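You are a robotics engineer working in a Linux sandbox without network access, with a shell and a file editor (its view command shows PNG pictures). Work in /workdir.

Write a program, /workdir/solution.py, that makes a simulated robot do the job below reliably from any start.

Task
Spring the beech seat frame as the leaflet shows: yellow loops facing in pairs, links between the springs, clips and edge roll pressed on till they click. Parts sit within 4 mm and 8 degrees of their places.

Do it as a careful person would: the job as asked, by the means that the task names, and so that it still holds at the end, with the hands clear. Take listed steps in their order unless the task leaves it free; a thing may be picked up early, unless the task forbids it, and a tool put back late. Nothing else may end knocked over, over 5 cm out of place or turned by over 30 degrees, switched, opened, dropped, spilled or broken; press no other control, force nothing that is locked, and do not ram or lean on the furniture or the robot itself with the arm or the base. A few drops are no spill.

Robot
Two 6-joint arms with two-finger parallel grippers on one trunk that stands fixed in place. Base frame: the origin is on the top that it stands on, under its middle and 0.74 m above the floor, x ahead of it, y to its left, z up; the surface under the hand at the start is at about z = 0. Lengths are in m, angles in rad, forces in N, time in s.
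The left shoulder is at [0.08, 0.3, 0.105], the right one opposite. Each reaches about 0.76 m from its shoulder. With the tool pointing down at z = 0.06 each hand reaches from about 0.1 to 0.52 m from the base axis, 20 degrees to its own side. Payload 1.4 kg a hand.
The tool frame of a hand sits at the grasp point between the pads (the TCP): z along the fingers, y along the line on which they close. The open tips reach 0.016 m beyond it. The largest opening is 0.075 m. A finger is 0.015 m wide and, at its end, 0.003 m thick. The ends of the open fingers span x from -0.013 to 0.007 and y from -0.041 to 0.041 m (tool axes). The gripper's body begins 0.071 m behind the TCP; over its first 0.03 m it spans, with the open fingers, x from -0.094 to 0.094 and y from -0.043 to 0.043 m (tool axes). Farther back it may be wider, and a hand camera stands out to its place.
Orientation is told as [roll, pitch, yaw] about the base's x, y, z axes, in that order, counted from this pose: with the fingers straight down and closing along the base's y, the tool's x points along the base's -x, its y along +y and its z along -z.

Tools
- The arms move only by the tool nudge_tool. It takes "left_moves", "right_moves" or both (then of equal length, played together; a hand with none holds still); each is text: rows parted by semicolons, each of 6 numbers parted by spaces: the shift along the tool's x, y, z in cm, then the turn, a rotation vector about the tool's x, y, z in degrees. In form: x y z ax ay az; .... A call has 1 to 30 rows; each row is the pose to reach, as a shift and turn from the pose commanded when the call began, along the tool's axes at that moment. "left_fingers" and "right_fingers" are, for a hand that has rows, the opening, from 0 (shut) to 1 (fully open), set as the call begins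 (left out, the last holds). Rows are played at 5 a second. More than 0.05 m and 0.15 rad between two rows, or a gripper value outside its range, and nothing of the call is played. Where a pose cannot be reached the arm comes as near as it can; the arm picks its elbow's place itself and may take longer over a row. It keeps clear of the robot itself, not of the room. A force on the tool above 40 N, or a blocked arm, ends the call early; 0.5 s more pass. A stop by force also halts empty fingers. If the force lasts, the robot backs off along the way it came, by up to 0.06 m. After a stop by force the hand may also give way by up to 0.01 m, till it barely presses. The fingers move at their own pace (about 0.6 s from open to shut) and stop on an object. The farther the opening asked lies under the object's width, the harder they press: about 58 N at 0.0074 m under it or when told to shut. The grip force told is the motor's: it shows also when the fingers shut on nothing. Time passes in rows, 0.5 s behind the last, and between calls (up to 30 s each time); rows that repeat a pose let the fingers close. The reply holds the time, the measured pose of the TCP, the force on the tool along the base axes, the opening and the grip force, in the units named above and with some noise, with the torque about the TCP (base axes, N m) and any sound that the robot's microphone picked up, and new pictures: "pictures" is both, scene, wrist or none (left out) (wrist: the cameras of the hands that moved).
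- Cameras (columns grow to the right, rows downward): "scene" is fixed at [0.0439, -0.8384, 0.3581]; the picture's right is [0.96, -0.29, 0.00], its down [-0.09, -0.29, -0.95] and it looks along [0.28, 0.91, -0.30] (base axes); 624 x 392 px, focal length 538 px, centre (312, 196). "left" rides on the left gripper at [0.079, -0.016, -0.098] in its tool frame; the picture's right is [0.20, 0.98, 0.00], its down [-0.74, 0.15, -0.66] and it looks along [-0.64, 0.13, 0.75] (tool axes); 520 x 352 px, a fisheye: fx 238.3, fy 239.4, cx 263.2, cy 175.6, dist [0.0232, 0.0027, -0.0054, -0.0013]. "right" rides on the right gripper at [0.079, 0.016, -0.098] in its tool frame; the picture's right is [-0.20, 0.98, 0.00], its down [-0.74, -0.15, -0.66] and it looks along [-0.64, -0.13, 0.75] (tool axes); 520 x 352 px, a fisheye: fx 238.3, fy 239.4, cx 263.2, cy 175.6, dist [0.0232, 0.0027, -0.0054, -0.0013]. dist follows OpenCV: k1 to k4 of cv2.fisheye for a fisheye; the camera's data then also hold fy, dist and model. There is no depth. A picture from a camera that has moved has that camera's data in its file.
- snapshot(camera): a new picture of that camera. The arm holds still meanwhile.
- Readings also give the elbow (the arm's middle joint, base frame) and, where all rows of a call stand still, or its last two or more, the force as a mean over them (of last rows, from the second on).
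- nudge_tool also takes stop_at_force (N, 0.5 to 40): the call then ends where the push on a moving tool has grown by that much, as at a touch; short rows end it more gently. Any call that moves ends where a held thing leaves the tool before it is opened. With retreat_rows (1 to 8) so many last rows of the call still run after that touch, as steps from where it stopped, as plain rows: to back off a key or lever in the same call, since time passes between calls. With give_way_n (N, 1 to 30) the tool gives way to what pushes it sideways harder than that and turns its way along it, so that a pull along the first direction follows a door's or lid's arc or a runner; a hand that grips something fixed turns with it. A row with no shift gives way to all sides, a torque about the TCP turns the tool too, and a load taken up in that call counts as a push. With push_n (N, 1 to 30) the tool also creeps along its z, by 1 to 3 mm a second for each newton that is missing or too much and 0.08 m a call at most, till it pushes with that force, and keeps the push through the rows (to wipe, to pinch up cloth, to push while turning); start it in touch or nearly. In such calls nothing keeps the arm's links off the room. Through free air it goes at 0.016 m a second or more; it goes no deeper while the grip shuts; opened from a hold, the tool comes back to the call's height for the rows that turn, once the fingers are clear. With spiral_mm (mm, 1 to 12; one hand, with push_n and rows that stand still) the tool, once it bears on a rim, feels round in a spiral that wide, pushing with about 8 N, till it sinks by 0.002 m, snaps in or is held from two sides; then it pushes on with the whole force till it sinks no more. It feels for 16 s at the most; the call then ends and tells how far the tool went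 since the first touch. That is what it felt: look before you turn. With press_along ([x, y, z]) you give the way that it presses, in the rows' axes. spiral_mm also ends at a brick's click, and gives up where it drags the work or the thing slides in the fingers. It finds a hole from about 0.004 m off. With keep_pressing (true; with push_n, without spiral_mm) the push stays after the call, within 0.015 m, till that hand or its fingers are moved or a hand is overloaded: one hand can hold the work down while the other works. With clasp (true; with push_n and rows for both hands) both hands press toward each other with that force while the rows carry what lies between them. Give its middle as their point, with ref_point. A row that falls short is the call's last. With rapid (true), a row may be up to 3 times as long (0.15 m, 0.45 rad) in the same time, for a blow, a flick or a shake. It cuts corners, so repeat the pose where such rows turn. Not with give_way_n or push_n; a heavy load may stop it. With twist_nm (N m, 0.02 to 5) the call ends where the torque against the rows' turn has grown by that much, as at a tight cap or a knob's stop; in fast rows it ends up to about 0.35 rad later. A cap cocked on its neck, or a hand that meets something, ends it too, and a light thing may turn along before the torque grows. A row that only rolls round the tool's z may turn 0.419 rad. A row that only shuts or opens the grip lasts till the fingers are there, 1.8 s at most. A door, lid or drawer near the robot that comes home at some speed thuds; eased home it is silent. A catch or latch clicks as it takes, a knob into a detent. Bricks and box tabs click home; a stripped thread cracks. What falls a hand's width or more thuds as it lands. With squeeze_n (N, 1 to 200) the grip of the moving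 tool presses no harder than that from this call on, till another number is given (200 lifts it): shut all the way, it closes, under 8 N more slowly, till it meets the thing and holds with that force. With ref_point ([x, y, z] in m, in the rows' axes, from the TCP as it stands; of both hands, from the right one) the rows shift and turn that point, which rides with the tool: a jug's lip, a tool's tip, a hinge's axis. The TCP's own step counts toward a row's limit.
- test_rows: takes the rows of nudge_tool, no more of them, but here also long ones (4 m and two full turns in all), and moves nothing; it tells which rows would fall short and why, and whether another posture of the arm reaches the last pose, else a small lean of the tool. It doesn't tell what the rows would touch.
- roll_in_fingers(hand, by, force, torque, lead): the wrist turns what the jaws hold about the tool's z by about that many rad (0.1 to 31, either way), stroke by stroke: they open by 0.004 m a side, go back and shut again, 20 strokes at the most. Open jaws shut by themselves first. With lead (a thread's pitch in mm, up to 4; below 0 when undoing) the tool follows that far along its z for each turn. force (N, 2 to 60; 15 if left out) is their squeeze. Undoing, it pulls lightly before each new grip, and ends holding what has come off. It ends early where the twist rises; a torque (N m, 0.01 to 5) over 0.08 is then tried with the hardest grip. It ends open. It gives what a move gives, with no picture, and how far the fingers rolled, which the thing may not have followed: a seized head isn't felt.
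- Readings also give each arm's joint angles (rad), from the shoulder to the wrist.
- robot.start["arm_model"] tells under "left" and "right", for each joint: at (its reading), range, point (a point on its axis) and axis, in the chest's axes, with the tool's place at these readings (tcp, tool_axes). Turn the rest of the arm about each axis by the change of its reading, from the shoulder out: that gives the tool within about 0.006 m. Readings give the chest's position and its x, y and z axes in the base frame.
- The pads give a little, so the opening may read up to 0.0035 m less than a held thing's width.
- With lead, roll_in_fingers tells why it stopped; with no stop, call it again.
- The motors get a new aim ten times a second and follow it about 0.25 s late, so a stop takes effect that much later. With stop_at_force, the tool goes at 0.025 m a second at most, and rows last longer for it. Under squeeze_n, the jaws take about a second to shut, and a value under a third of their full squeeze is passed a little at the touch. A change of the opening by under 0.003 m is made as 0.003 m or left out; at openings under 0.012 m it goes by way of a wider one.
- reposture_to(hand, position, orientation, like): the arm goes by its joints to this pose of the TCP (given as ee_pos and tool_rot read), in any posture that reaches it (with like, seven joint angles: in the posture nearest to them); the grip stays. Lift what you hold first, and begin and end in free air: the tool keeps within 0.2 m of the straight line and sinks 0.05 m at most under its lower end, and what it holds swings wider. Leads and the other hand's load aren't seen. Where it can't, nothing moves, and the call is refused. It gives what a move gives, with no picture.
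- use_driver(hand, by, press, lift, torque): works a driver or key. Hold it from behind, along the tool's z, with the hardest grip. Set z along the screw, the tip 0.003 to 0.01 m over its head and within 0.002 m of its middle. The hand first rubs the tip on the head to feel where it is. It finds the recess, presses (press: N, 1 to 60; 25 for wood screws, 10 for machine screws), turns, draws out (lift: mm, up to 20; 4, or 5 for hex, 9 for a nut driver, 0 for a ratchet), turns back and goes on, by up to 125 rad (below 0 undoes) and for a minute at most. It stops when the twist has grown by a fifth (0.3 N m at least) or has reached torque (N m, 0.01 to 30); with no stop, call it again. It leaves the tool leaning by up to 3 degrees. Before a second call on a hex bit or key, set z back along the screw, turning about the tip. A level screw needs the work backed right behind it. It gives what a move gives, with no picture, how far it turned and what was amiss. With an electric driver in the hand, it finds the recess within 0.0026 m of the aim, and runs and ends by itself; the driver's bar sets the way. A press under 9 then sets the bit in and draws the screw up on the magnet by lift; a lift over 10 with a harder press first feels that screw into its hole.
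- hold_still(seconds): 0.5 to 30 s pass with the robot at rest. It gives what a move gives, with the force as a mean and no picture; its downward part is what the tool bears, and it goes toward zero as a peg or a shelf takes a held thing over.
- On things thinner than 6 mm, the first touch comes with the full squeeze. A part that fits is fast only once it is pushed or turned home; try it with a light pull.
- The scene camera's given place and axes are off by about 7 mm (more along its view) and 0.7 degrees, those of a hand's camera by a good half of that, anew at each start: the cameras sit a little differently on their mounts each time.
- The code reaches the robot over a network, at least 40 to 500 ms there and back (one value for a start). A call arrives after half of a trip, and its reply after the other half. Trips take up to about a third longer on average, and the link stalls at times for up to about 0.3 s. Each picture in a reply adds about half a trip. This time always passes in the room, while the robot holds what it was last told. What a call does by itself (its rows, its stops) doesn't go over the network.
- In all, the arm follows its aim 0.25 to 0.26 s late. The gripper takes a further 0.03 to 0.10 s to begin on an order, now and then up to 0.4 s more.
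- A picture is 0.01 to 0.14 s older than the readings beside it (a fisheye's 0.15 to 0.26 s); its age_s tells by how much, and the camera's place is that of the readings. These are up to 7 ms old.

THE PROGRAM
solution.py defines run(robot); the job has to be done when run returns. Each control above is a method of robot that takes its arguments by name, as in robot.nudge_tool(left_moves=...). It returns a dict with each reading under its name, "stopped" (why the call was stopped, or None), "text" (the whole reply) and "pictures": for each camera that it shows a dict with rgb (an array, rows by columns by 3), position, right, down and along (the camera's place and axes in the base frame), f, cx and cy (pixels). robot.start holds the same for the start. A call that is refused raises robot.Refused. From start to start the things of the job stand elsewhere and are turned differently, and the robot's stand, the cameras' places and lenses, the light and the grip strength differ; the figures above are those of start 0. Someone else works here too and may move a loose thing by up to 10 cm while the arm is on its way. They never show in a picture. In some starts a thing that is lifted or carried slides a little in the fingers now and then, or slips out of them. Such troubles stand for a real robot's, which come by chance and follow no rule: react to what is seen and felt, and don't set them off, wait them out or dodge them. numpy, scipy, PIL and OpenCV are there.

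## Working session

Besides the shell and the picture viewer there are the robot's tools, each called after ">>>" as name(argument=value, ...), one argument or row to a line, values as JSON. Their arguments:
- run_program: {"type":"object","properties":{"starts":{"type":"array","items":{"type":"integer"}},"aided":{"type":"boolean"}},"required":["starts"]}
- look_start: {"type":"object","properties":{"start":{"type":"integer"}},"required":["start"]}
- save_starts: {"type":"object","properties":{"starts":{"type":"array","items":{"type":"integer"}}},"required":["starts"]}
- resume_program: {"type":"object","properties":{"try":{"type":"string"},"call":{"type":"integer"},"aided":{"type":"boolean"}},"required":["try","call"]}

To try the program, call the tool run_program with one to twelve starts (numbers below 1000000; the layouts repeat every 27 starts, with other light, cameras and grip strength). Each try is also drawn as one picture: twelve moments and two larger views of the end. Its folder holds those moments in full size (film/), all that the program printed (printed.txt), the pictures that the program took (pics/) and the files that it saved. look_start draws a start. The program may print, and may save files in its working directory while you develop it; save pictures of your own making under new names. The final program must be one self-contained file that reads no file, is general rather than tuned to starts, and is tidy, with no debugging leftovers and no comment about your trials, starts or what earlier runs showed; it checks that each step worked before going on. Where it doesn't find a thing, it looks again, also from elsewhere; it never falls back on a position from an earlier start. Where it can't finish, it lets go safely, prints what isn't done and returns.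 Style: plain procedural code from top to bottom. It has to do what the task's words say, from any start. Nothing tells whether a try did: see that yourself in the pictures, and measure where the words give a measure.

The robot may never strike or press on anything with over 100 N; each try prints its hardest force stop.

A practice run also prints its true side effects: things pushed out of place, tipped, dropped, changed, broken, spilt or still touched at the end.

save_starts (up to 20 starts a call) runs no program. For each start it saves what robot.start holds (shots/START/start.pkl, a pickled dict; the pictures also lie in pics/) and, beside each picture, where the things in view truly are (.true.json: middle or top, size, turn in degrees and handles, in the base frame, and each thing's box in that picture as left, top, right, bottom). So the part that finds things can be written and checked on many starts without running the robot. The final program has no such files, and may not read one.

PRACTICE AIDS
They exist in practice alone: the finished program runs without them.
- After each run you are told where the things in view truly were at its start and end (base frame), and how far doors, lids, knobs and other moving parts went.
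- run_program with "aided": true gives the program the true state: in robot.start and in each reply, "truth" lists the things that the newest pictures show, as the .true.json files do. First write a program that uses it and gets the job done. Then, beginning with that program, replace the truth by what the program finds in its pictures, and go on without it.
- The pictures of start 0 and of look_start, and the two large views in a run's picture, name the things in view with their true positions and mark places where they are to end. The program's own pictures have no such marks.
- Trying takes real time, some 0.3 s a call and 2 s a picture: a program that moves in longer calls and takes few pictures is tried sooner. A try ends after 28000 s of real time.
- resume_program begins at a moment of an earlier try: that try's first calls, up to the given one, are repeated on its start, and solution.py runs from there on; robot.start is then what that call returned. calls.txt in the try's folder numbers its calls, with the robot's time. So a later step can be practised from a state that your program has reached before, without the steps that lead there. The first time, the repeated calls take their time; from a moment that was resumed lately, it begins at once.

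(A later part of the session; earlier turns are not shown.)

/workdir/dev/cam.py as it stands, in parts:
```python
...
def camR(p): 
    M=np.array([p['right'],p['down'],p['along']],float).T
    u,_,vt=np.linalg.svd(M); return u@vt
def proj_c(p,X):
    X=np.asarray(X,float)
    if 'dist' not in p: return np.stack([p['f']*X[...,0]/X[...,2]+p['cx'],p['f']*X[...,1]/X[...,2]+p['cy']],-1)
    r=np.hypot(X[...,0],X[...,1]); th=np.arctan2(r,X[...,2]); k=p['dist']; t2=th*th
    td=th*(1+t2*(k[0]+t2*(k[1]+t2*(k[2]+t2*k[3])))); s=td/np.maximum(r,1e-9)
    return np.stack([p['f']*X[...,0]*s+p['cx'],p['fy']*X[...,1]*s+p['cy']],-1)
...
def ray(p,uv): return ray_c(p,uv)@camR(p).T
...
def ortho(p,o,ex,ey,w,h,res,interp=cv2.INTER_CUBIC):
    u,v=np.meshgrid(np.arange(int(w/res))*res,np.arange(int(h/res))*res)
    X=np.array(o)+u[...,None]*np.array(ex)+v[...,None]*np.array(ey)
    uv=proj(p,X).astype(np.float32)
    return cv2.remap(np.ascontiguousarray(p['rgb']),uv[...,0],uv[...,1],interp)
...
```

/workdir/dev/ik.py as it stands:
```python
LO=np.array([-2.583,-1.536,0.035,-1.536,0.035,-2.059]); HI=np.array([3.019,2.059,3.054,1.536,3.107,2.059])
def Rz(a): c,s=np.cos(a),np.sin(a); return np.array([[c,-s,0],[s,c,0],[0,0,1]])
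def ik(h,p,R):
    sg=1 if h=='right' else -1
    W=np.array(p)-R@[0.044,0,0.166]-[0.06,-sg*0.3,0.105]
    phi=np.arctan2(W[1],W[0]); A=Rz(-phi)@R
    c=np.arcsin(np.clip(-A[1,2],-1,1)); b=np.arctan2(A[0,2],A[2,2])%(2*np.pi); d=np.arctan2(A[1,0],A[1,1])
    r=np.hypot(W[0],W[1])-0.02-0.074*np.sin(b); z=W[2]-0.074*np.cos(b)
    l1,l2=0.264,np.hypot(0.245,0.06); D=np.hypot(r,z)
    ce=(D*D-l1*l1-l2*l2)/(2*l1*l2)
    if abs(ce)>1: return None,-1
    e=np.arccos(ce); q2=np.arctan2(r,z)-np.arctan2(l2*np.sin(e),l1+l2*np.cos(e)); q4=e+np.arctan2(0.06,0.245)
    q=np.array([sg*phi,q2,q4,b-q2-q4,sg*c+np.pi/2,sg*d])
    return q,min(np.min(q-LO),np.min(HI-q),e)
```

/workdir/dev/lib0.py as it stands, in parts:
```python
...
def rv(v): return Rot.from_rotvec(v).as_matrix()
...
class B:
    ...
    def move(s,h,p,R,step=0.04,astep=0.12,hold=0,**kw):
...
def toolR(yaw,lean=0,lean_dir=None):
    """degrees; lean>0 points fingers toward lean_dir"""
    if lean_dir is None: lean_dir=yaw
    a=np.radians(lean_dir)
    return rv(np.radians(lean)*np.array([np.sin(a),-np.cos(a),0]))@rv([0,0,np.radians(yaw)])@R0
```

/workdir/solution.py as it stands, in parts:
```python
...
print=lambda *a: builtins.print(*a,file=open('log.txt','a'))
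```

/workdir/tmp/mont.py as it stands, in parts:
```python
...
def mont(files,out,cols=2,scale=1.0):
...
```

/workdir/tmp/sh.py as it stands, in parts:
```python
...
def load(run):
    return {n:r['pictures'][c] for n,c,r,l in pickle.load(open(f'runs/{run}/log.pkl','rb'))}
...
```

View /workdir/tmp/m.png

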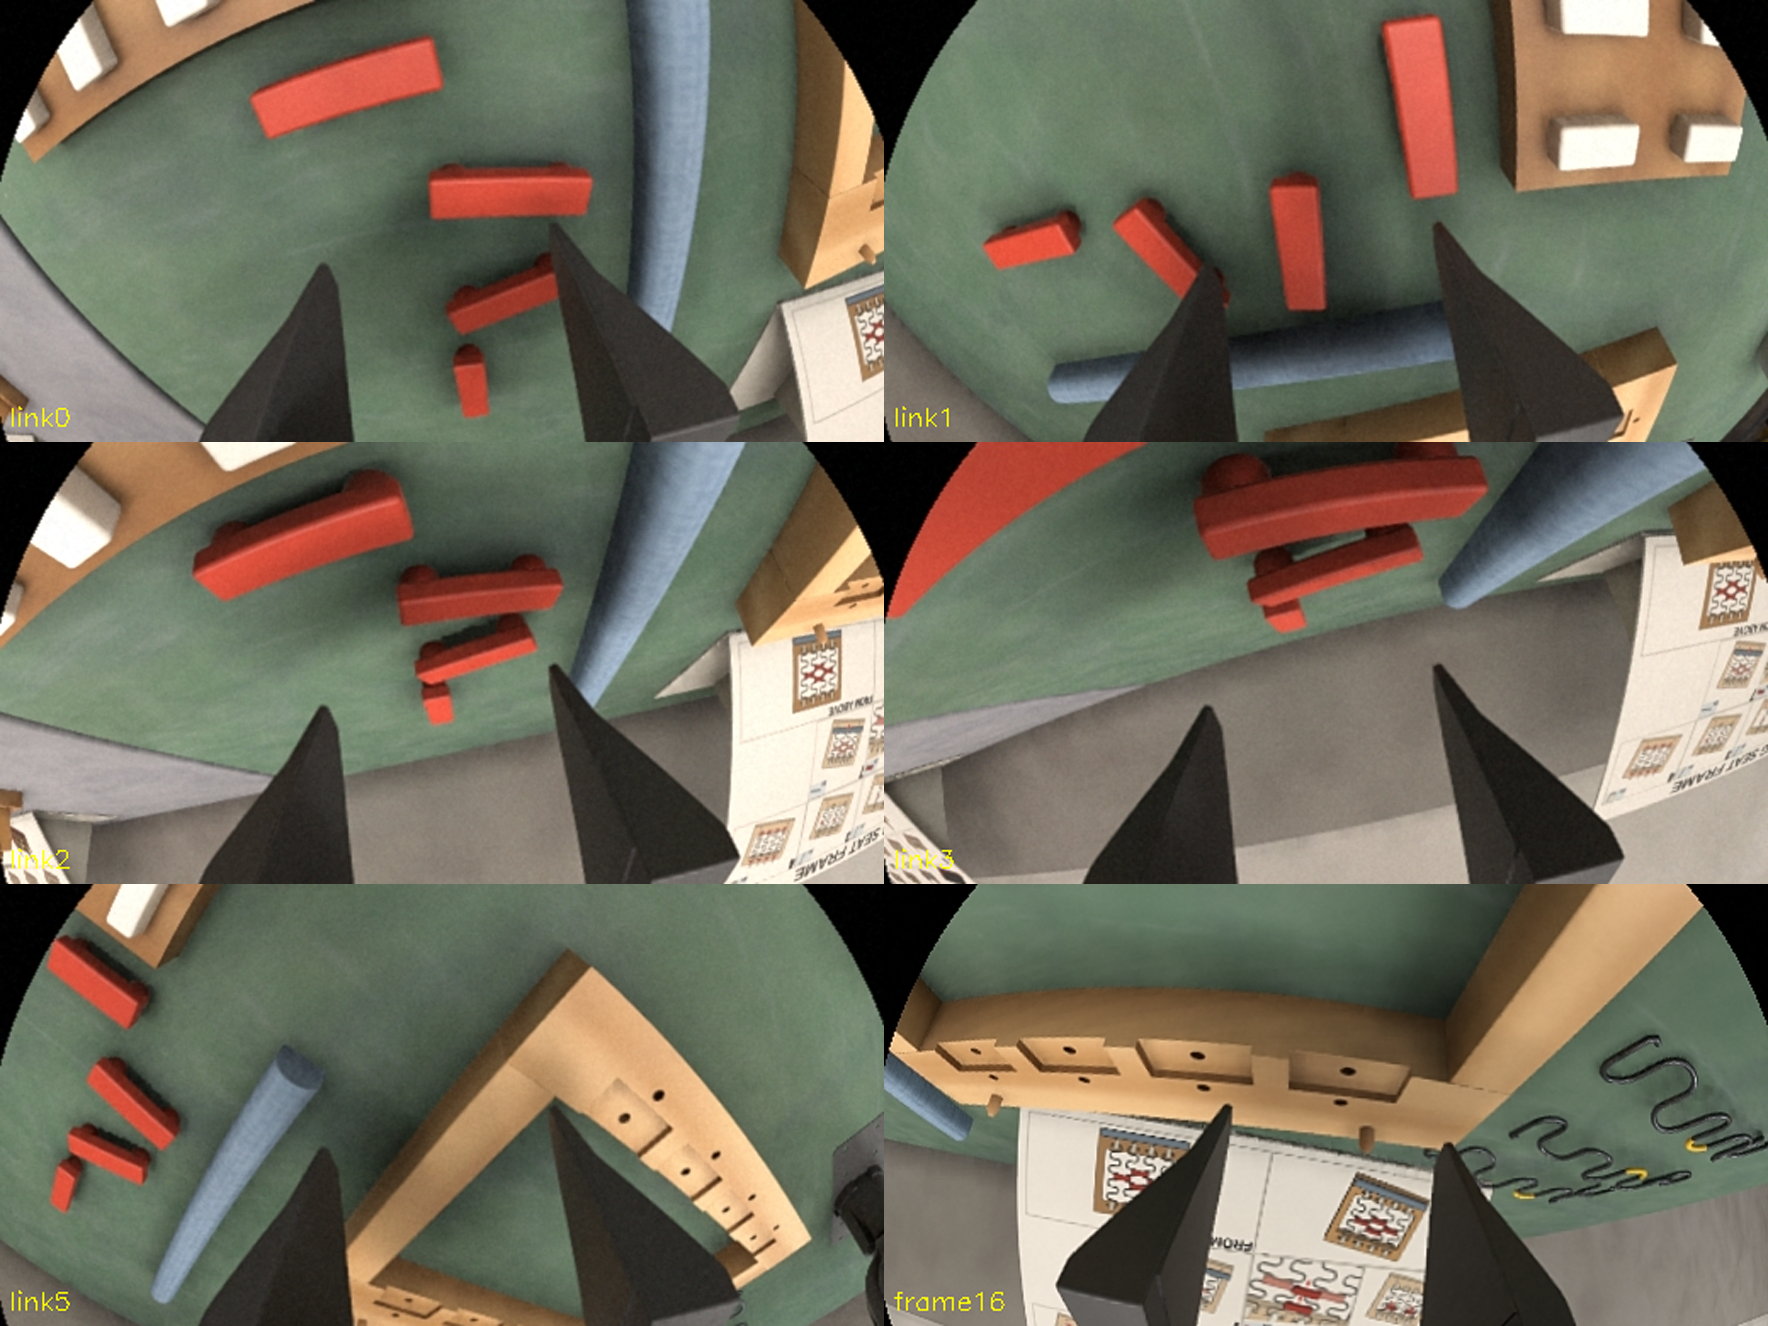

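```bash
cd /workdir; cat > tmp/ba.py <<'E'
import sys; sys.path.insert(0,'dev'); sys.path.insert(0,'tmp')
from cam import *; from mont import mont; from sh import load
from scipy.optimize import least_squares
from scipy.spatial.transform import Rotation as Rot
P=load('007_start81')
a=np.radians(102); RF=np.array([[np.cos(a),-np.sin(a),0],[np.sin(a),np.cos(a),0],[0,0,1]]); pF=np.array([0.32,0.131,0])
def blobs(p):
    g=p['rgb'][...,0].astype(np.float32); rgb=p['rgb'].astype(np.float32)
    bg=cv2.morphologyEx(g,cv2.MORPH_CLOSE,np.ones((17,17),np.uint8)); d=(bg-g)/np.maximum(bg,1)
    n,lab,st,c=cv2.connectedComponentsWithStats(((d>0.5)&(bg>150)).astype(np.uint8))
    out=[]
    for i in range(1,n):
        x,y,w,h,A=st[i]
        if A<5 or max(w,h)>16 or A<0.55*w*h or x<4 or y<4 or x+w>515 or y+h>347: continue
        ring=rgb[y-3:y+h+3,x-3:x+w+3]; m=np.ones(ring.shape[:2],bool); m[1:-1,1:-1]=False
        r=ring[m]
        if np.mean((r[:,0]>r[:,2]+35)&(r[:,0]>130))<0.95: continue
        W=np.clip(d[y-2:y+h+2,x-2:x+w+2]-0.2,0,0.5); yy,xx=np.mgrid[y-2:y+h+2,x-2:x+w+2]
        out.append(((W*xx).sum()/W.sum(),(W*yy).sum()/W.sum(),A))
    return np.array(out).reshape(-1,3)
if __name__=='__main__':
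  for n in ['frame4','frame13','frame10']:
    p=P[n]; b=blobs(p); d=ray(p,b[:,:2]); o=np.array(p['position'])
    X=o+d*((0.03-o[2])/d[:,2])[:,None]; print(n); print(np.round((X-pF)@RF*1000,1)[:,:2].tolist())
E
python3 tmp/ba.py
```

```text
frame4
[[-89.4, -89.7], [-30.1, -87.7], [29.7, -85.6], [-91.1, -111.3], [-10.3, -100.7], [-29.9, -109.3], [89.9, -83.5], [31.7, -107.1], [73.5, -97.9], [93.7, -105.0]]
frame13
[[-92.8, 125.7], [-30.3, 128.3], [31.9, 130.9], [-89.8, 107.5], [-29.2, 110.0], [93.8, 133.5], [31.1, 112.6], [91.1, 115.2], [-21.8, -85.8], [38.8, -83.1]]
frame10
[[31.5, 131.6], [33.5, 111.5], [101.2, -82.4], [40.6, -84.4], [-31.2, 129.4], [-27.3, 109.5], [-20.0, -86.5], [-93.9, 127.3], [-88.0, 107.3], [-80.5, -88.7]]
```

```bash
cd /workdir; cat > tmp/ba2.py <<'E'
from ba import *
def model(m):
    y2,y3,y4,zp=m; y1=-0.088
    return np.array([[x,y,z] for x in(-.09,-.03,.03,.09) for y,z in((y1,zp),(y2,0.03),(y3,zp),(y4,0.03))])
names=[n for n in P if n.startswith('frame')]
m0=np.array([-0.108,0.110,0.130,0.025])
pose={}; 
for n in names:
    p=P[n]; pose[n]=(RF.T@camR(p),RF.T@(np.array(p['position'])-pF))
def pr(n,x,X):
    R,t=pose[n]; R=Rot.from_rotvec(x[:3]).as_matrix()@R
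    return proj_c(P[n],(X-t-x[3:6])@R)
obs={}; x0={}
for n in names:
    b=blobs(P[n]); x=np.zeros(6)
    for thr in (12,5,2):
        uv=pr(n,x,model(m0)); D=np.linalg.norm(uv[:,None]-b[None,:,:2],axis=2); j=D.argmin(1); i=np.where(D.min(1)<thr)[0]
        x=least_squares(lambda x:np.r_[(pr(n,x,model(m0)[i])-b[j[i],:2]).ravel(),x[:3]*10,x[3:]*50],x,loss='soft_l1',f_scale=0.5).x
    if len(i)>=6: obs[n]=(i,b[j[i],:2]); x0[n]=x
names=list(obs)
def f(z):
    X=model(z[:4]); return np.concatenate([np.r_[(pr(n,z[4+6*k:10+6*k],X[obs[n][0]])-obs[n][1]).ravel(),z[4+6*k:7+6*k]*2] for k,n in enumerate(names)])
r=least_squares(f,np.r_[m0,np.concatenate([x0[n] for n in names])],loss='soft_l1',f_scale=0.3,x_scale=0.001)
print(r.x[:4]*1000,np.sqrt(np.mean(r.fun**2)))
out={}
for k,n in enumerate(names):
    x=r.x[4+6*k:10+6*k]; print(n,len(obs[n][0]),np.round(np.degrees(x[:3]),2),np.round(x[3:]*1000,1))
    R,t=pose[n]; R=Rot.from_rotvec(x[:3]).as_matrix()@R
    q=dict(P[n]); q['position']=t+x[3:]; q['right'],q['down'],q['along']=R.T; out[n]=q
pickle.dump(out,open('tmp/frameviews.pkl','wb'))
E
cd /workdir; PYTHONPATH=tmp python3 tmp/ba2.py
```

```text
Traceback (most recent call last):
  File "/workdir/tmp/ba2.py", line 1, in <module>
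    from ba import *
  File "/workdir/tmp/ba.py", line 2, in <module>
    from cam import *; from mont import mont; from sh import load
    ^^^^^^^^^^^^^^^^^
  File "/workdir/dev/cam.py", line 1, in <module>
    import numpy as np, cv2, json, pickle
ModuleNotFoundError: No module named 'cv2'
```

```bash
cd /workdir; echo $PYTHONPATH; python3 tmp/ba2.py
```

```text
[-107.34931574  106.03759251  125.38703821   25.69055616] 0.07636534657403608
frame1 8 [-1.12 -0.18 -2.27] [-3.  -1.1 -9.6]
frame3 8 [ 0.14  0.65 -2.36] [-1.   1.1 -2.8]
frame4 8 [ 0.01  0.42 -2.15] [ 3.3 -0.7 -3.7]
frame5 7 [-0.2  -0.22 -2.07] [ 4.2 -2.6 -4.9]
frame7 9 [ 0.04  0.4  -2.2 ] [-3.2  0.3 -5.4]
frame8 10 [-0.07  0.77 -2.13] [-5.9  1.3 -5.2]
frame9 10 [-0.18  0.39 -1.98] [-7.  -5.1 -6.3]
frame10 10 [-0.15  0.04 -2.02] [-3.8 -6.6 -6.4]
frame11 6 [-0.18 -0.06 -2.04] [-1.2 -8.1 -7.2]
frame12 9 [ 0.08 -0.67 -2.35] [ 3.8 -6.2 -6.6]
frame13 10 [ 0.09 -0.35 -2.25] [ 0.5 -5.2 -5.3]
frame14 10 [-0.09  0.04 -2.25] [-2.9 -4.4 -4.3]
frame15 7 [ 0.16 -0.09 -2.  ] [-5.9 -3.4 -6.5]
```

```bash
cd /workdir; sed -i 's/(-.09,-.03,.03,.09)/(-.093,-.031,.031,.093)/; s/y1=-0.088/y1=-0.10025/; s/m0=np.array(\[-0.108,0.110,0.130,0.025\])/m0=np.array([-0.12025,0.10025,0.12025,0.0255]); pF=pF+RF@[0,0.012,0]/' tmp/ba2.py; python3 tmp/ba2.py; cat > tmp/a.py <<'E'
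from ba import *
V=pickle.load(open('tmp/frameviews.pkl','rb'))
def grid(im,x0,y0,res,step=0.01):
    h,w=im.shape[:2]
    for x in np.arange(np.ceil(x0/step)*step,x0+w*res,step):
        u=int(round((x-x0)/res)); cv2.line(im,(u,0),(u,8),(255,255,255),1); cv2.putText(im,'%d'%round(x*1000),(u-10,20),0,0.35,(255,255,255),1)
    for y in np.arange(np.ceil(y0/step)*step,y0+h*res,step):
        u=int(round((y-y0)/res)); cv2.line(im,(0,u),(8,u),(255,255,255),1); cv2.putText(im,'%d'%round(y*1000),(10,u+4),0,0.35,(255,255,255),1)
    return im
if __name__=='__main__':
  ims=[]
  for n,x0,y0 in [('frame3',0.0,-0.18),('frame8',0.0,-0.18),('frame14',0.0,0.06),('frame9',0,0.06)]:
    ims.append(grid(np.ascontiguousarray(ortho(V[n],(x0,y0,0.03),(1,0,0),(0,1,0),0.18,0.11,0.0002)[...,::-1]),x0,y0,0.0002))
  mont(ims,'tmp/m.png',2)
E
python3 tmp/a.py; cp tmp/a.py tmp/gridv.py
```

```text
[-120.24429293  100.25551229  120.24993951   25.54690803] 0.0763653466359514
frame1 8 [-1.12 -0.18 -2.27] [ 0.4  4.9 -0.9]
frame3 8 [ 0.14  0.65 -2.36] [1.5 2.9 1.9]
frame4 8 [ 0.01  0.42 -2.15] [2.9 0.8 1. ]
frame5 7 [-0.2  -0.22 -2.07] [ 2.4 -0.6 -0.4]
frame7 9 [ 0.04  0.4  -2.2 ] [-1.1  0.2 -1. ]
frame8 10 [-0.07  0.77 -2.13] [-0.8  1.2 -0.6]
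frame9 10 [-0.18  0.39 -1.98] [-1.9  1.2 -1.8]
frame10 10 [-0.15  0.04 -2.02] [-1.5 -0.2 -1.8]
frame11 6 [-0.18 -0.06 -2.04] [-1.9 -1.9 -2.7]
frame12 9 [ 0.08 -0.67 -2.35] [ 0.3  1.9 -2.2]
frame13 10 [ 0.09 -0.35 -2.25] [-0.1  2.9 -0.7]
frame14 10 [-0.09  0.04 -2.25] [-0.6  3.7  0.3]
frame15 7 [ 0.16 -0.09 -2.  ] [-3.3  1.1 -2. ]
```

View /workdir/tmp/m.png

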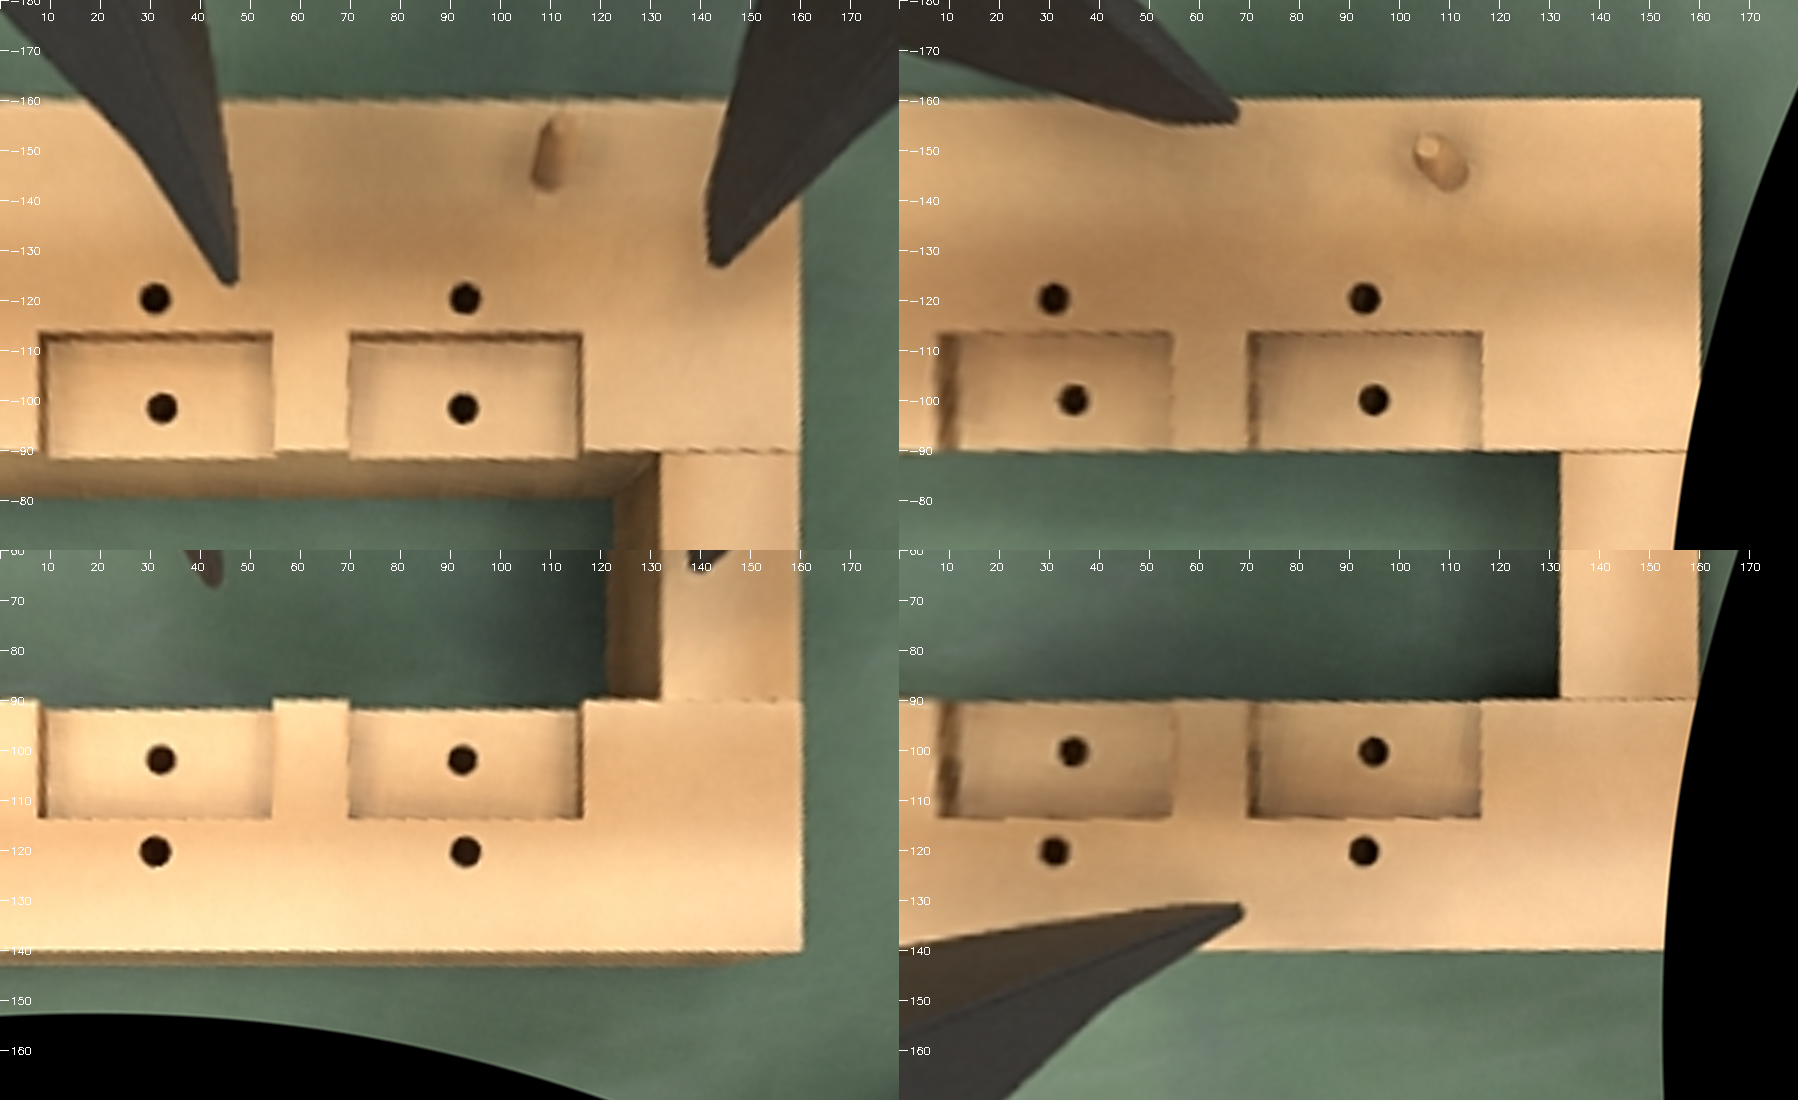

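```bash
cd /workdir; cat > tmp/sp.py <<'E'
from ba import *
from scipy.ndimage import map_coordinates, gaussian_filter
V=pickle.load(open('tmp/frameviews.pkl','rb'))
c=V['frame3']['position']; print('cam',c, 'rail bottom z', c[2]-(c[2]-0.03)*(-0.09-c[1])/(-0.0803-c[1]))
def curve(m,n=8):
    p,a=m[0],m[1]; r=p/2; pts=[]
    for k in range(10):
        y=(k-4.5)*p; s=1 if k%2==0 else -1   # bar k runs toward s
        for t in np.linspace(-1,1,4)[:-1]: pts.append((s*t*(a-r),y))
        if k<9:
            for t in np.linspace(0,np.pi,n+1)[:-1]: pts.append((s*(a-r+r*np.sin(t)),y+r-r*np.cos(t)))
    pts=np.array(pts); z=np.interp(abs(pts[:,1]),np.array([0,.5,1.5,2.5,3.5,4.5])*p,np.r_[m[2],m[3],m[4],m[5],m[6],0.00175])
    return np.c_[pts,z]
names=['spring%d'%i for i in range(7)]
m0=np.array([0.0245,0.02,0.019,0.0185,0.016,0.011,0.003])
o=np.array([0.339,0.472,0])
def pr(n,x,X):
    p=P[n]; R=Rot.from_rotvec(x[:3]).as_matrix()@camR(p); return proj_c(p,(X+o-np.array(p['position'])-x[3:])@R)
def dark(p):
    r=p['rgb'].astype(np.float32); return np.clip(1-(r[...,1]-0.5*(r[...,0]+r[...,2]))/20,0,1)*(r[...,1]<140)+((r[...,0]>150)&(r[...,2]<90))
from scipy.optimize import minimize
xs={}
def meas(n,x,m,rng):
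    X=curve(m); uv=pr(n,x,X); t=np.gradient(uv,axis=0); t/=np.linalg.norm(t,axis=1)[:,None]; nr=np.c_[-t[:,1],t[:,0]]
    s=np.arange(-rng-6,rng+6.01,0.25); Q=uv[:,None]+s[None,:,None]*nr[:,None]
    D=map_coordinates(DK[n],[Q[...,1],Q[...,0]],order=1)
    from scipy.ndimage import gaussian_filter1d
    G=gaussian_filter1d(D,8,axis=1); G[:,abs(s)>rng]=0; j=G.argmax(1); W=(abs(s[None]-s[j][:,None])<6)*np.clip(D-0.25,0,0.5)*2
    wid=W.sum(1)*0.25; cen=(W*s).sum(1)/np.maximum(W.sum(1),1e-6)
    ok=(wid>2)&(wid<10)&(uv[:,1]>6)&(uv[:,0]>30)&(uv[:,0]<490)
    dist=np.linalg.norm(X+o-np.array(P[n]['position']),axis=1)
    return np.where(ok)[0],(uv+cen[:,None]*nr)[ok],nr[ok],np.median((wid*dist/238)[ok])
DK={n:dark(P[n]) for n in names}
for n in names:
    G=gaussian_filter(DK[n],2); best=None
    for a in np.radians([-4,-2,0]):
      for dx in np.arange(-8,9,2)*1e-3:
        for dy in np.arange(-8,9,2)*1e-3:
            x=np.array([0,0,a,dx,dy,0]); uv=pr(n,x,curve(m0)); sc=map_coordinates(G,[uv[:,1],uv[:,0]],order=1).mean()
            if best is None or sc>best[0]: best=(sc,x)
    xs[n]=best[1]
m=m0.copy()
for it,rng in enumerate((6,4,3,2,2)):
    ob={n:meas(n,xs[n],m,rng) for n in names}
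    def f(z):
        X=curve(np.r_[0.0245,z[:6]]); return np.concatenate([np.r_[((pr(n,z[6+6*k:12+6*k],X[ob[n][0]])-ob[n][1])*ob[n][2]).sum(1),z[6+6*k:8+6*k]*50] for k,n in enumerate(names)])
    r=least_squares(f,np.r_[m[1:],np.concatenate([xs[n] for n in names])],loss='soft_l1',f_scale=0.3,x_scale=0.001)
    m=np.r_[0.0245,r.x[:6]]; xs={n:r.x[6+6*k:12+6*k] for k,n in enumerate(names)}
    print(np.round(m*1000,2),np.median(abs(r.fun)),[round(ob[n][3]*1000,2) for n in names])
ims=[]
for n in names:
    print(n,np.round(np.degrees(xs[n][:3]),2),np.round(xs[n][3:]*1000,1))
for n in ['spring1','spring6']:
    im=cv2.resize(P[n]['rgb'][:200,...,::-1],None,fx=3.4,fy=3.4,interpolation=cv2.INTER_CUBIC)
    for u in pr(n,xs[n],curve(m)): cv2.circle(im,tuple(int(round(v)) for v in (u+0.5)*3.4-0.5),1,(0,0,255),-1)
    ims.append(im)
mont(ims,'tmp/m.png',1)
E
python3 tmp/sp.py
```

```text
cam [ 0.07815666 -0.03615584  0.17704236] rail bottom z -0.002310299126757537
[24.5  19.47 19.14 18.73 19.16 11.64  1.59] 0.19347517234247863 [np.float64(5.24), np.float64(4.55), np.float64(5.3), np.float64(5.32), np.float64(5.32), np.float64(5.04), np.float64(4.99)]
[24.5  19.54 19.19 18.7  19.1  11.57  1.53] 0.1892495249361516 [np.float64(5.08), np.float64(4.51), np.float64(5.15), np.float64(5.29), np.float64(5.28), np.float64(5.01), np.float64(4.99)]
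[24.5  19.54 19.17 18.69 19.09 11.56  1.52] 0.19184913678343196 [np.float64(5.05), np.float64(4.51), np.float64(5.08), np.float64(5.29), np.float64(5.31), np.float64(5.01), np.float64(5.02)]
[24.5  19.54 19.17 18.7  19.09 11.55  1.53] 0.19460075175556574 [np.float64(5.05), np.float64(4.51), np.float64(5.08), np.float64(5.29), np.float64(5.31), np.float64(5.01), np.float64(5.02)]
[24.5  19.54 19.17 18.69 19.09 11.56  1.52] 0.19348803500451117 [np.float64(5.05), np.float64(4.51), np.float64(5.08), np.float64(5.3), np.float64(5.29), np.float64(5.01), np.float64(5.02)]
spring0 [-0.8   0.37 -2.7 ] [3.2 0.  3.3]
spring1 [-0.96  0.79 -2.76] [3.2 0.7 3.6]
spring2 [-0.8   0.17 -2.9 ] [-0.1 -0.2  3.8]
spring3 [-1.5   0.   -3.03] [-2.4 -1.5  5. ]
spring4 [-1.33  0.03 -2.76] [-1.3 -2.2  5.4]
spring5 [-1.19  0.21 -2.49] [2.9 1.2 1. ]
spring6 [ 0.48  0.3  -2.85] [-0.5  0.6  3.7]
```

View /workdir/tmp/m.png

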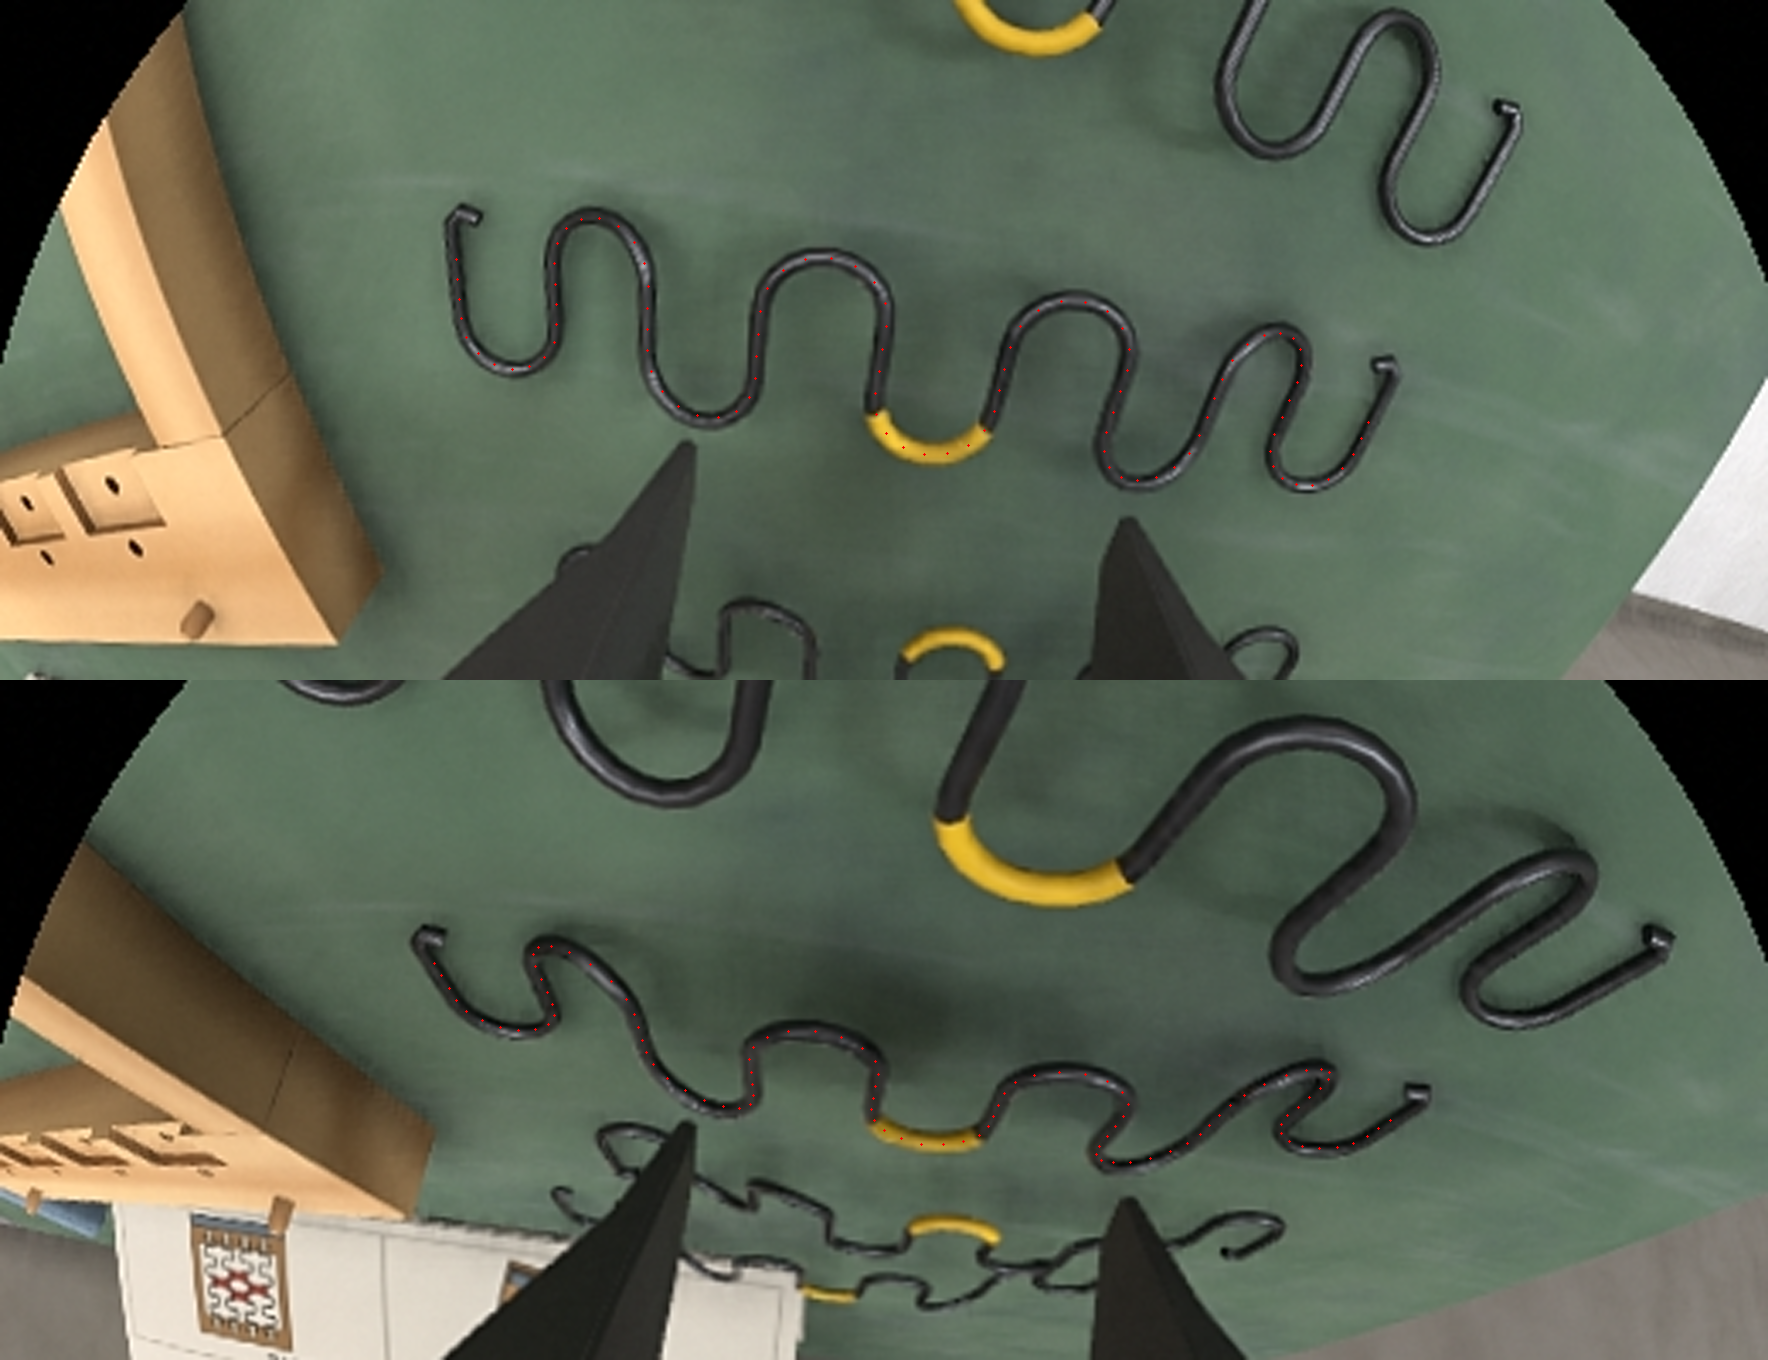

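```bash
cd /workdir
cat dev/lib0.py dev/ik.py > solution.py; cat >> solution.py <<'E'
def run(robot):
    b=B(robot); h='left'; rec=[]
    def mv(p,R,tag,**kw):
        r=b.move(h,p,R,**kw); rec.append((tag,b.cmd[h],{k:v for k,v in r.items() if k!='pictures'})); return r
    rng=np.random.default_rng(0)
    for c,R in [((0.33,0.33,0.1),toolR(0,0)),((0.48,0.2,0.1),toolR(0,22)),((0.3,0.1,0.1),toolR(-90,0))]:
        c=np.array(c); mv(c,R,'go',hold=2)
        r=robot.hold_still(seconds=2); rec.append(('hold',b.cmd[h],r))
        for ax in range(3):
            for d in [2,4,6,8,12,16,14,12,10,8,6,4,0]:
                mv(c+np.eye(3)[ax]*d*1e-3,R,'step%d'%ax,hold=0)
        for k in range(12):
            mv(c+rng.normal(size=3)*0.015*[1,1,0.5],rv(rng.normal(size=3)*0.05)@R,'rand',hold=k%2*2)
    pickle.dump(rec,open('rec.pkl','wb'))
import builtins
print=lambda *a: builtins.print(*a,file=open('log.txt','a'))
E
```

```text
(no output)
```

>>> run_program(
  starts=[81,2],
)

```text
start 81: the program ran to its end; ended at 143 s after 159 calls; force stops 0; side effects: none; picture: runs/008_start81/film.png
truly, at the start (base frame, m): beech seat frame middle [0.32, 0.131, 0.022], turned 102.0 degrees; zigzag spring middle [0.255, 0.474, 0.01], turned -8.0 degrees; zigzag spring middle [0.339, 0.472, 0.01], turned 0.0 degrees; zigzag spring middle [0.431, 0.491, 0.01], turned -179.0 degrees; zigzag spring middle [0.503, 0.458, 0.01], turned -2.0 degrees; spring link middle [0.356, -0.218, 0.01], turned -91.0 degrees; spring link middle [0.413, -0.17, 0.01], turned -102.0 degrees; spring link middle [0.471, -0.177, 0.01], turned -76.0 degrees; spring link middle [0.548, -0.21, 0.01], turned 174.0 degrees; spring clip middle [0.242, -0.203, 0.019], turned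 -91.0 degrees; spring clip middle [0.241, -0.249, 0.019], turned -91.0 degrees; spring clip middle [0.24, -0.295, 0.019], turned -91.0 degrees; spring clip middle [0.24, -0.341, 0.019], turned -91.0 degrees; spring clip middle [0.298, -0.204, 0.019], turned -91.0 degrees; spring clip middle [0.297, -0.25, 0.019], turned -91.0 degrees; spring clip middle [0.296, -0.296, 0.019], turned -91.0 degrees
truly, at the end (base frame, m): beech seat frame middle [0.32, 0.131, 0.022], turned 102.0 degrees; zigzag spring middle [0.255, 0.474, 0.01], turned -8.0 degrees; zigzag spring middle [0.339, 0.472, 0.01], turned 0.0 degrees; zigzag spring middle [0.431, 0.491, 0.01], turned -179.0 degrees; zigzag spring middle [0.503, 0.458, 0.01], turned -2.0 degrees; spring link middle [0.356, -0.218, 0.01], turned -91.0 degrees; spring link middle [0.413, -0.17, 0.01], turned -102.0 degrees; spring link middle [0.471, -0.177, 0.01], turned -76.0 degrees; spring link middle [0.548, -0.21, 0.01], turned 174.0 degrees; spring clip middle [0.242, -0.203, 0.019], turned -91.0 degrees; spring clip middle [0.241, -0.249, 0.019], turned -91.0 degrees; spring clip middle [0.24, -0.295, 0.019], turned -91.0 degrees; spring clip middle [0.24, -0.341, 0.019], turned -91.0 degrees; spring clip middle [0.298, -0.204, 0.019], turned -91.0 degrees; spring clip middle [0.297, -0.25, 0.019], turned -91.0 degrees; spring clip middle [0.296, -0.296, 0.019], turned -91.0 degrees

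start 2: the program ran to its end; ended at 163 s after 159 calls; force stops 0; side effects: none; picture: runs/008_start2/film.png
truly, at the start (base frame, m): beech seat frame middle [0.357, 0.053, 0.022], turned -91.0 degrees; zigzag spring middle [0.216, 0.365, 0.01], turned -7.0 degrees; zigzag spring middle [0.303, 0.374, 0.01], turned 2.0 degrees; zigzag spring middle [0.393, 0.375, 0.01], turned -9.0 degrees; zigzag spring middle [0.484, 0.408, 0.01], turned 2.0 degrees; spring link middle [0.399, -0.253, 0.01], turned -60.0 degrees; spring link middle [0.345, -0.4, 0.01], turned 41.0 degrees; spring link middle [0.478, -0.305, 0.01], turned 117.0 degrees; spring link middle [0.542, -0.28, 0.01], turned -53.0 degrees; spring clip middle [0.19, -0.272, 0.019], turned -89.0 degrees; spring clip middle [0.191, -0.318, 0.019], turned -89.0 degrees; spring clip middle [0.192, -0.364, 0.019], turned -89.0 degrees; spring clip middle [0.193, -0.41, 0.019], turned -89.0 degrees; spring clip middle [0.246, -0.271, 0.019], turned -89.0 degrees; spring clip middle [0.247, -0.317, 0.019], turned -89.0 degrees; spring clip middle [0.248, -0.363, 0.019], turned -89.0 degrees
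truly, at the end (base frame, m): beech seat frame middle [0.357, 0.053, 0.022], turned -91.0 degrees; zigzag spring middle [0.216, 0.365, 0.01], turned -7.0 degrees; zigzag spring middle [0.303, 0.374, 0.01], turned 2.0 degrees; zigzag spring middle [0.393, 0.375, 0.01], turned -9.0 degrees; zigzag spring middle [0.484, 0.408, 0.01], turned 2.0 degrees; spring link middle [0.399, -0.253, 0.01], turned -60.0 degrees; spring link middle [0.345, -0.4, 0.01], turned 41.0 degrees; spring link middle [0.478, -0.305, 0.01], turned 117.0 degrees; spring link middle [0.542, -0.28, 0.01], turned -53.0 degrees; spring clip middle [0.19, -0.272, 0.019], turned -89.0 degrees; spring clip middle [0.191, -0.318, 0.019], turned -89.0 degrees; spring clip middle [0.192, -0.364, 0.019], turned -89.0 degrees; spring clip middle [0.193, -0.41, 0.019], turned -89.0 degrees; spring clip middle [0.246, -0.271, 0.019], turned -89.0 degrees; spring clip middle [0.247, -0.317, 0.019], turned -89.0 degrees; spring clip middle [0.248, -0.363, 0.019], turned -89.0 degrees
```

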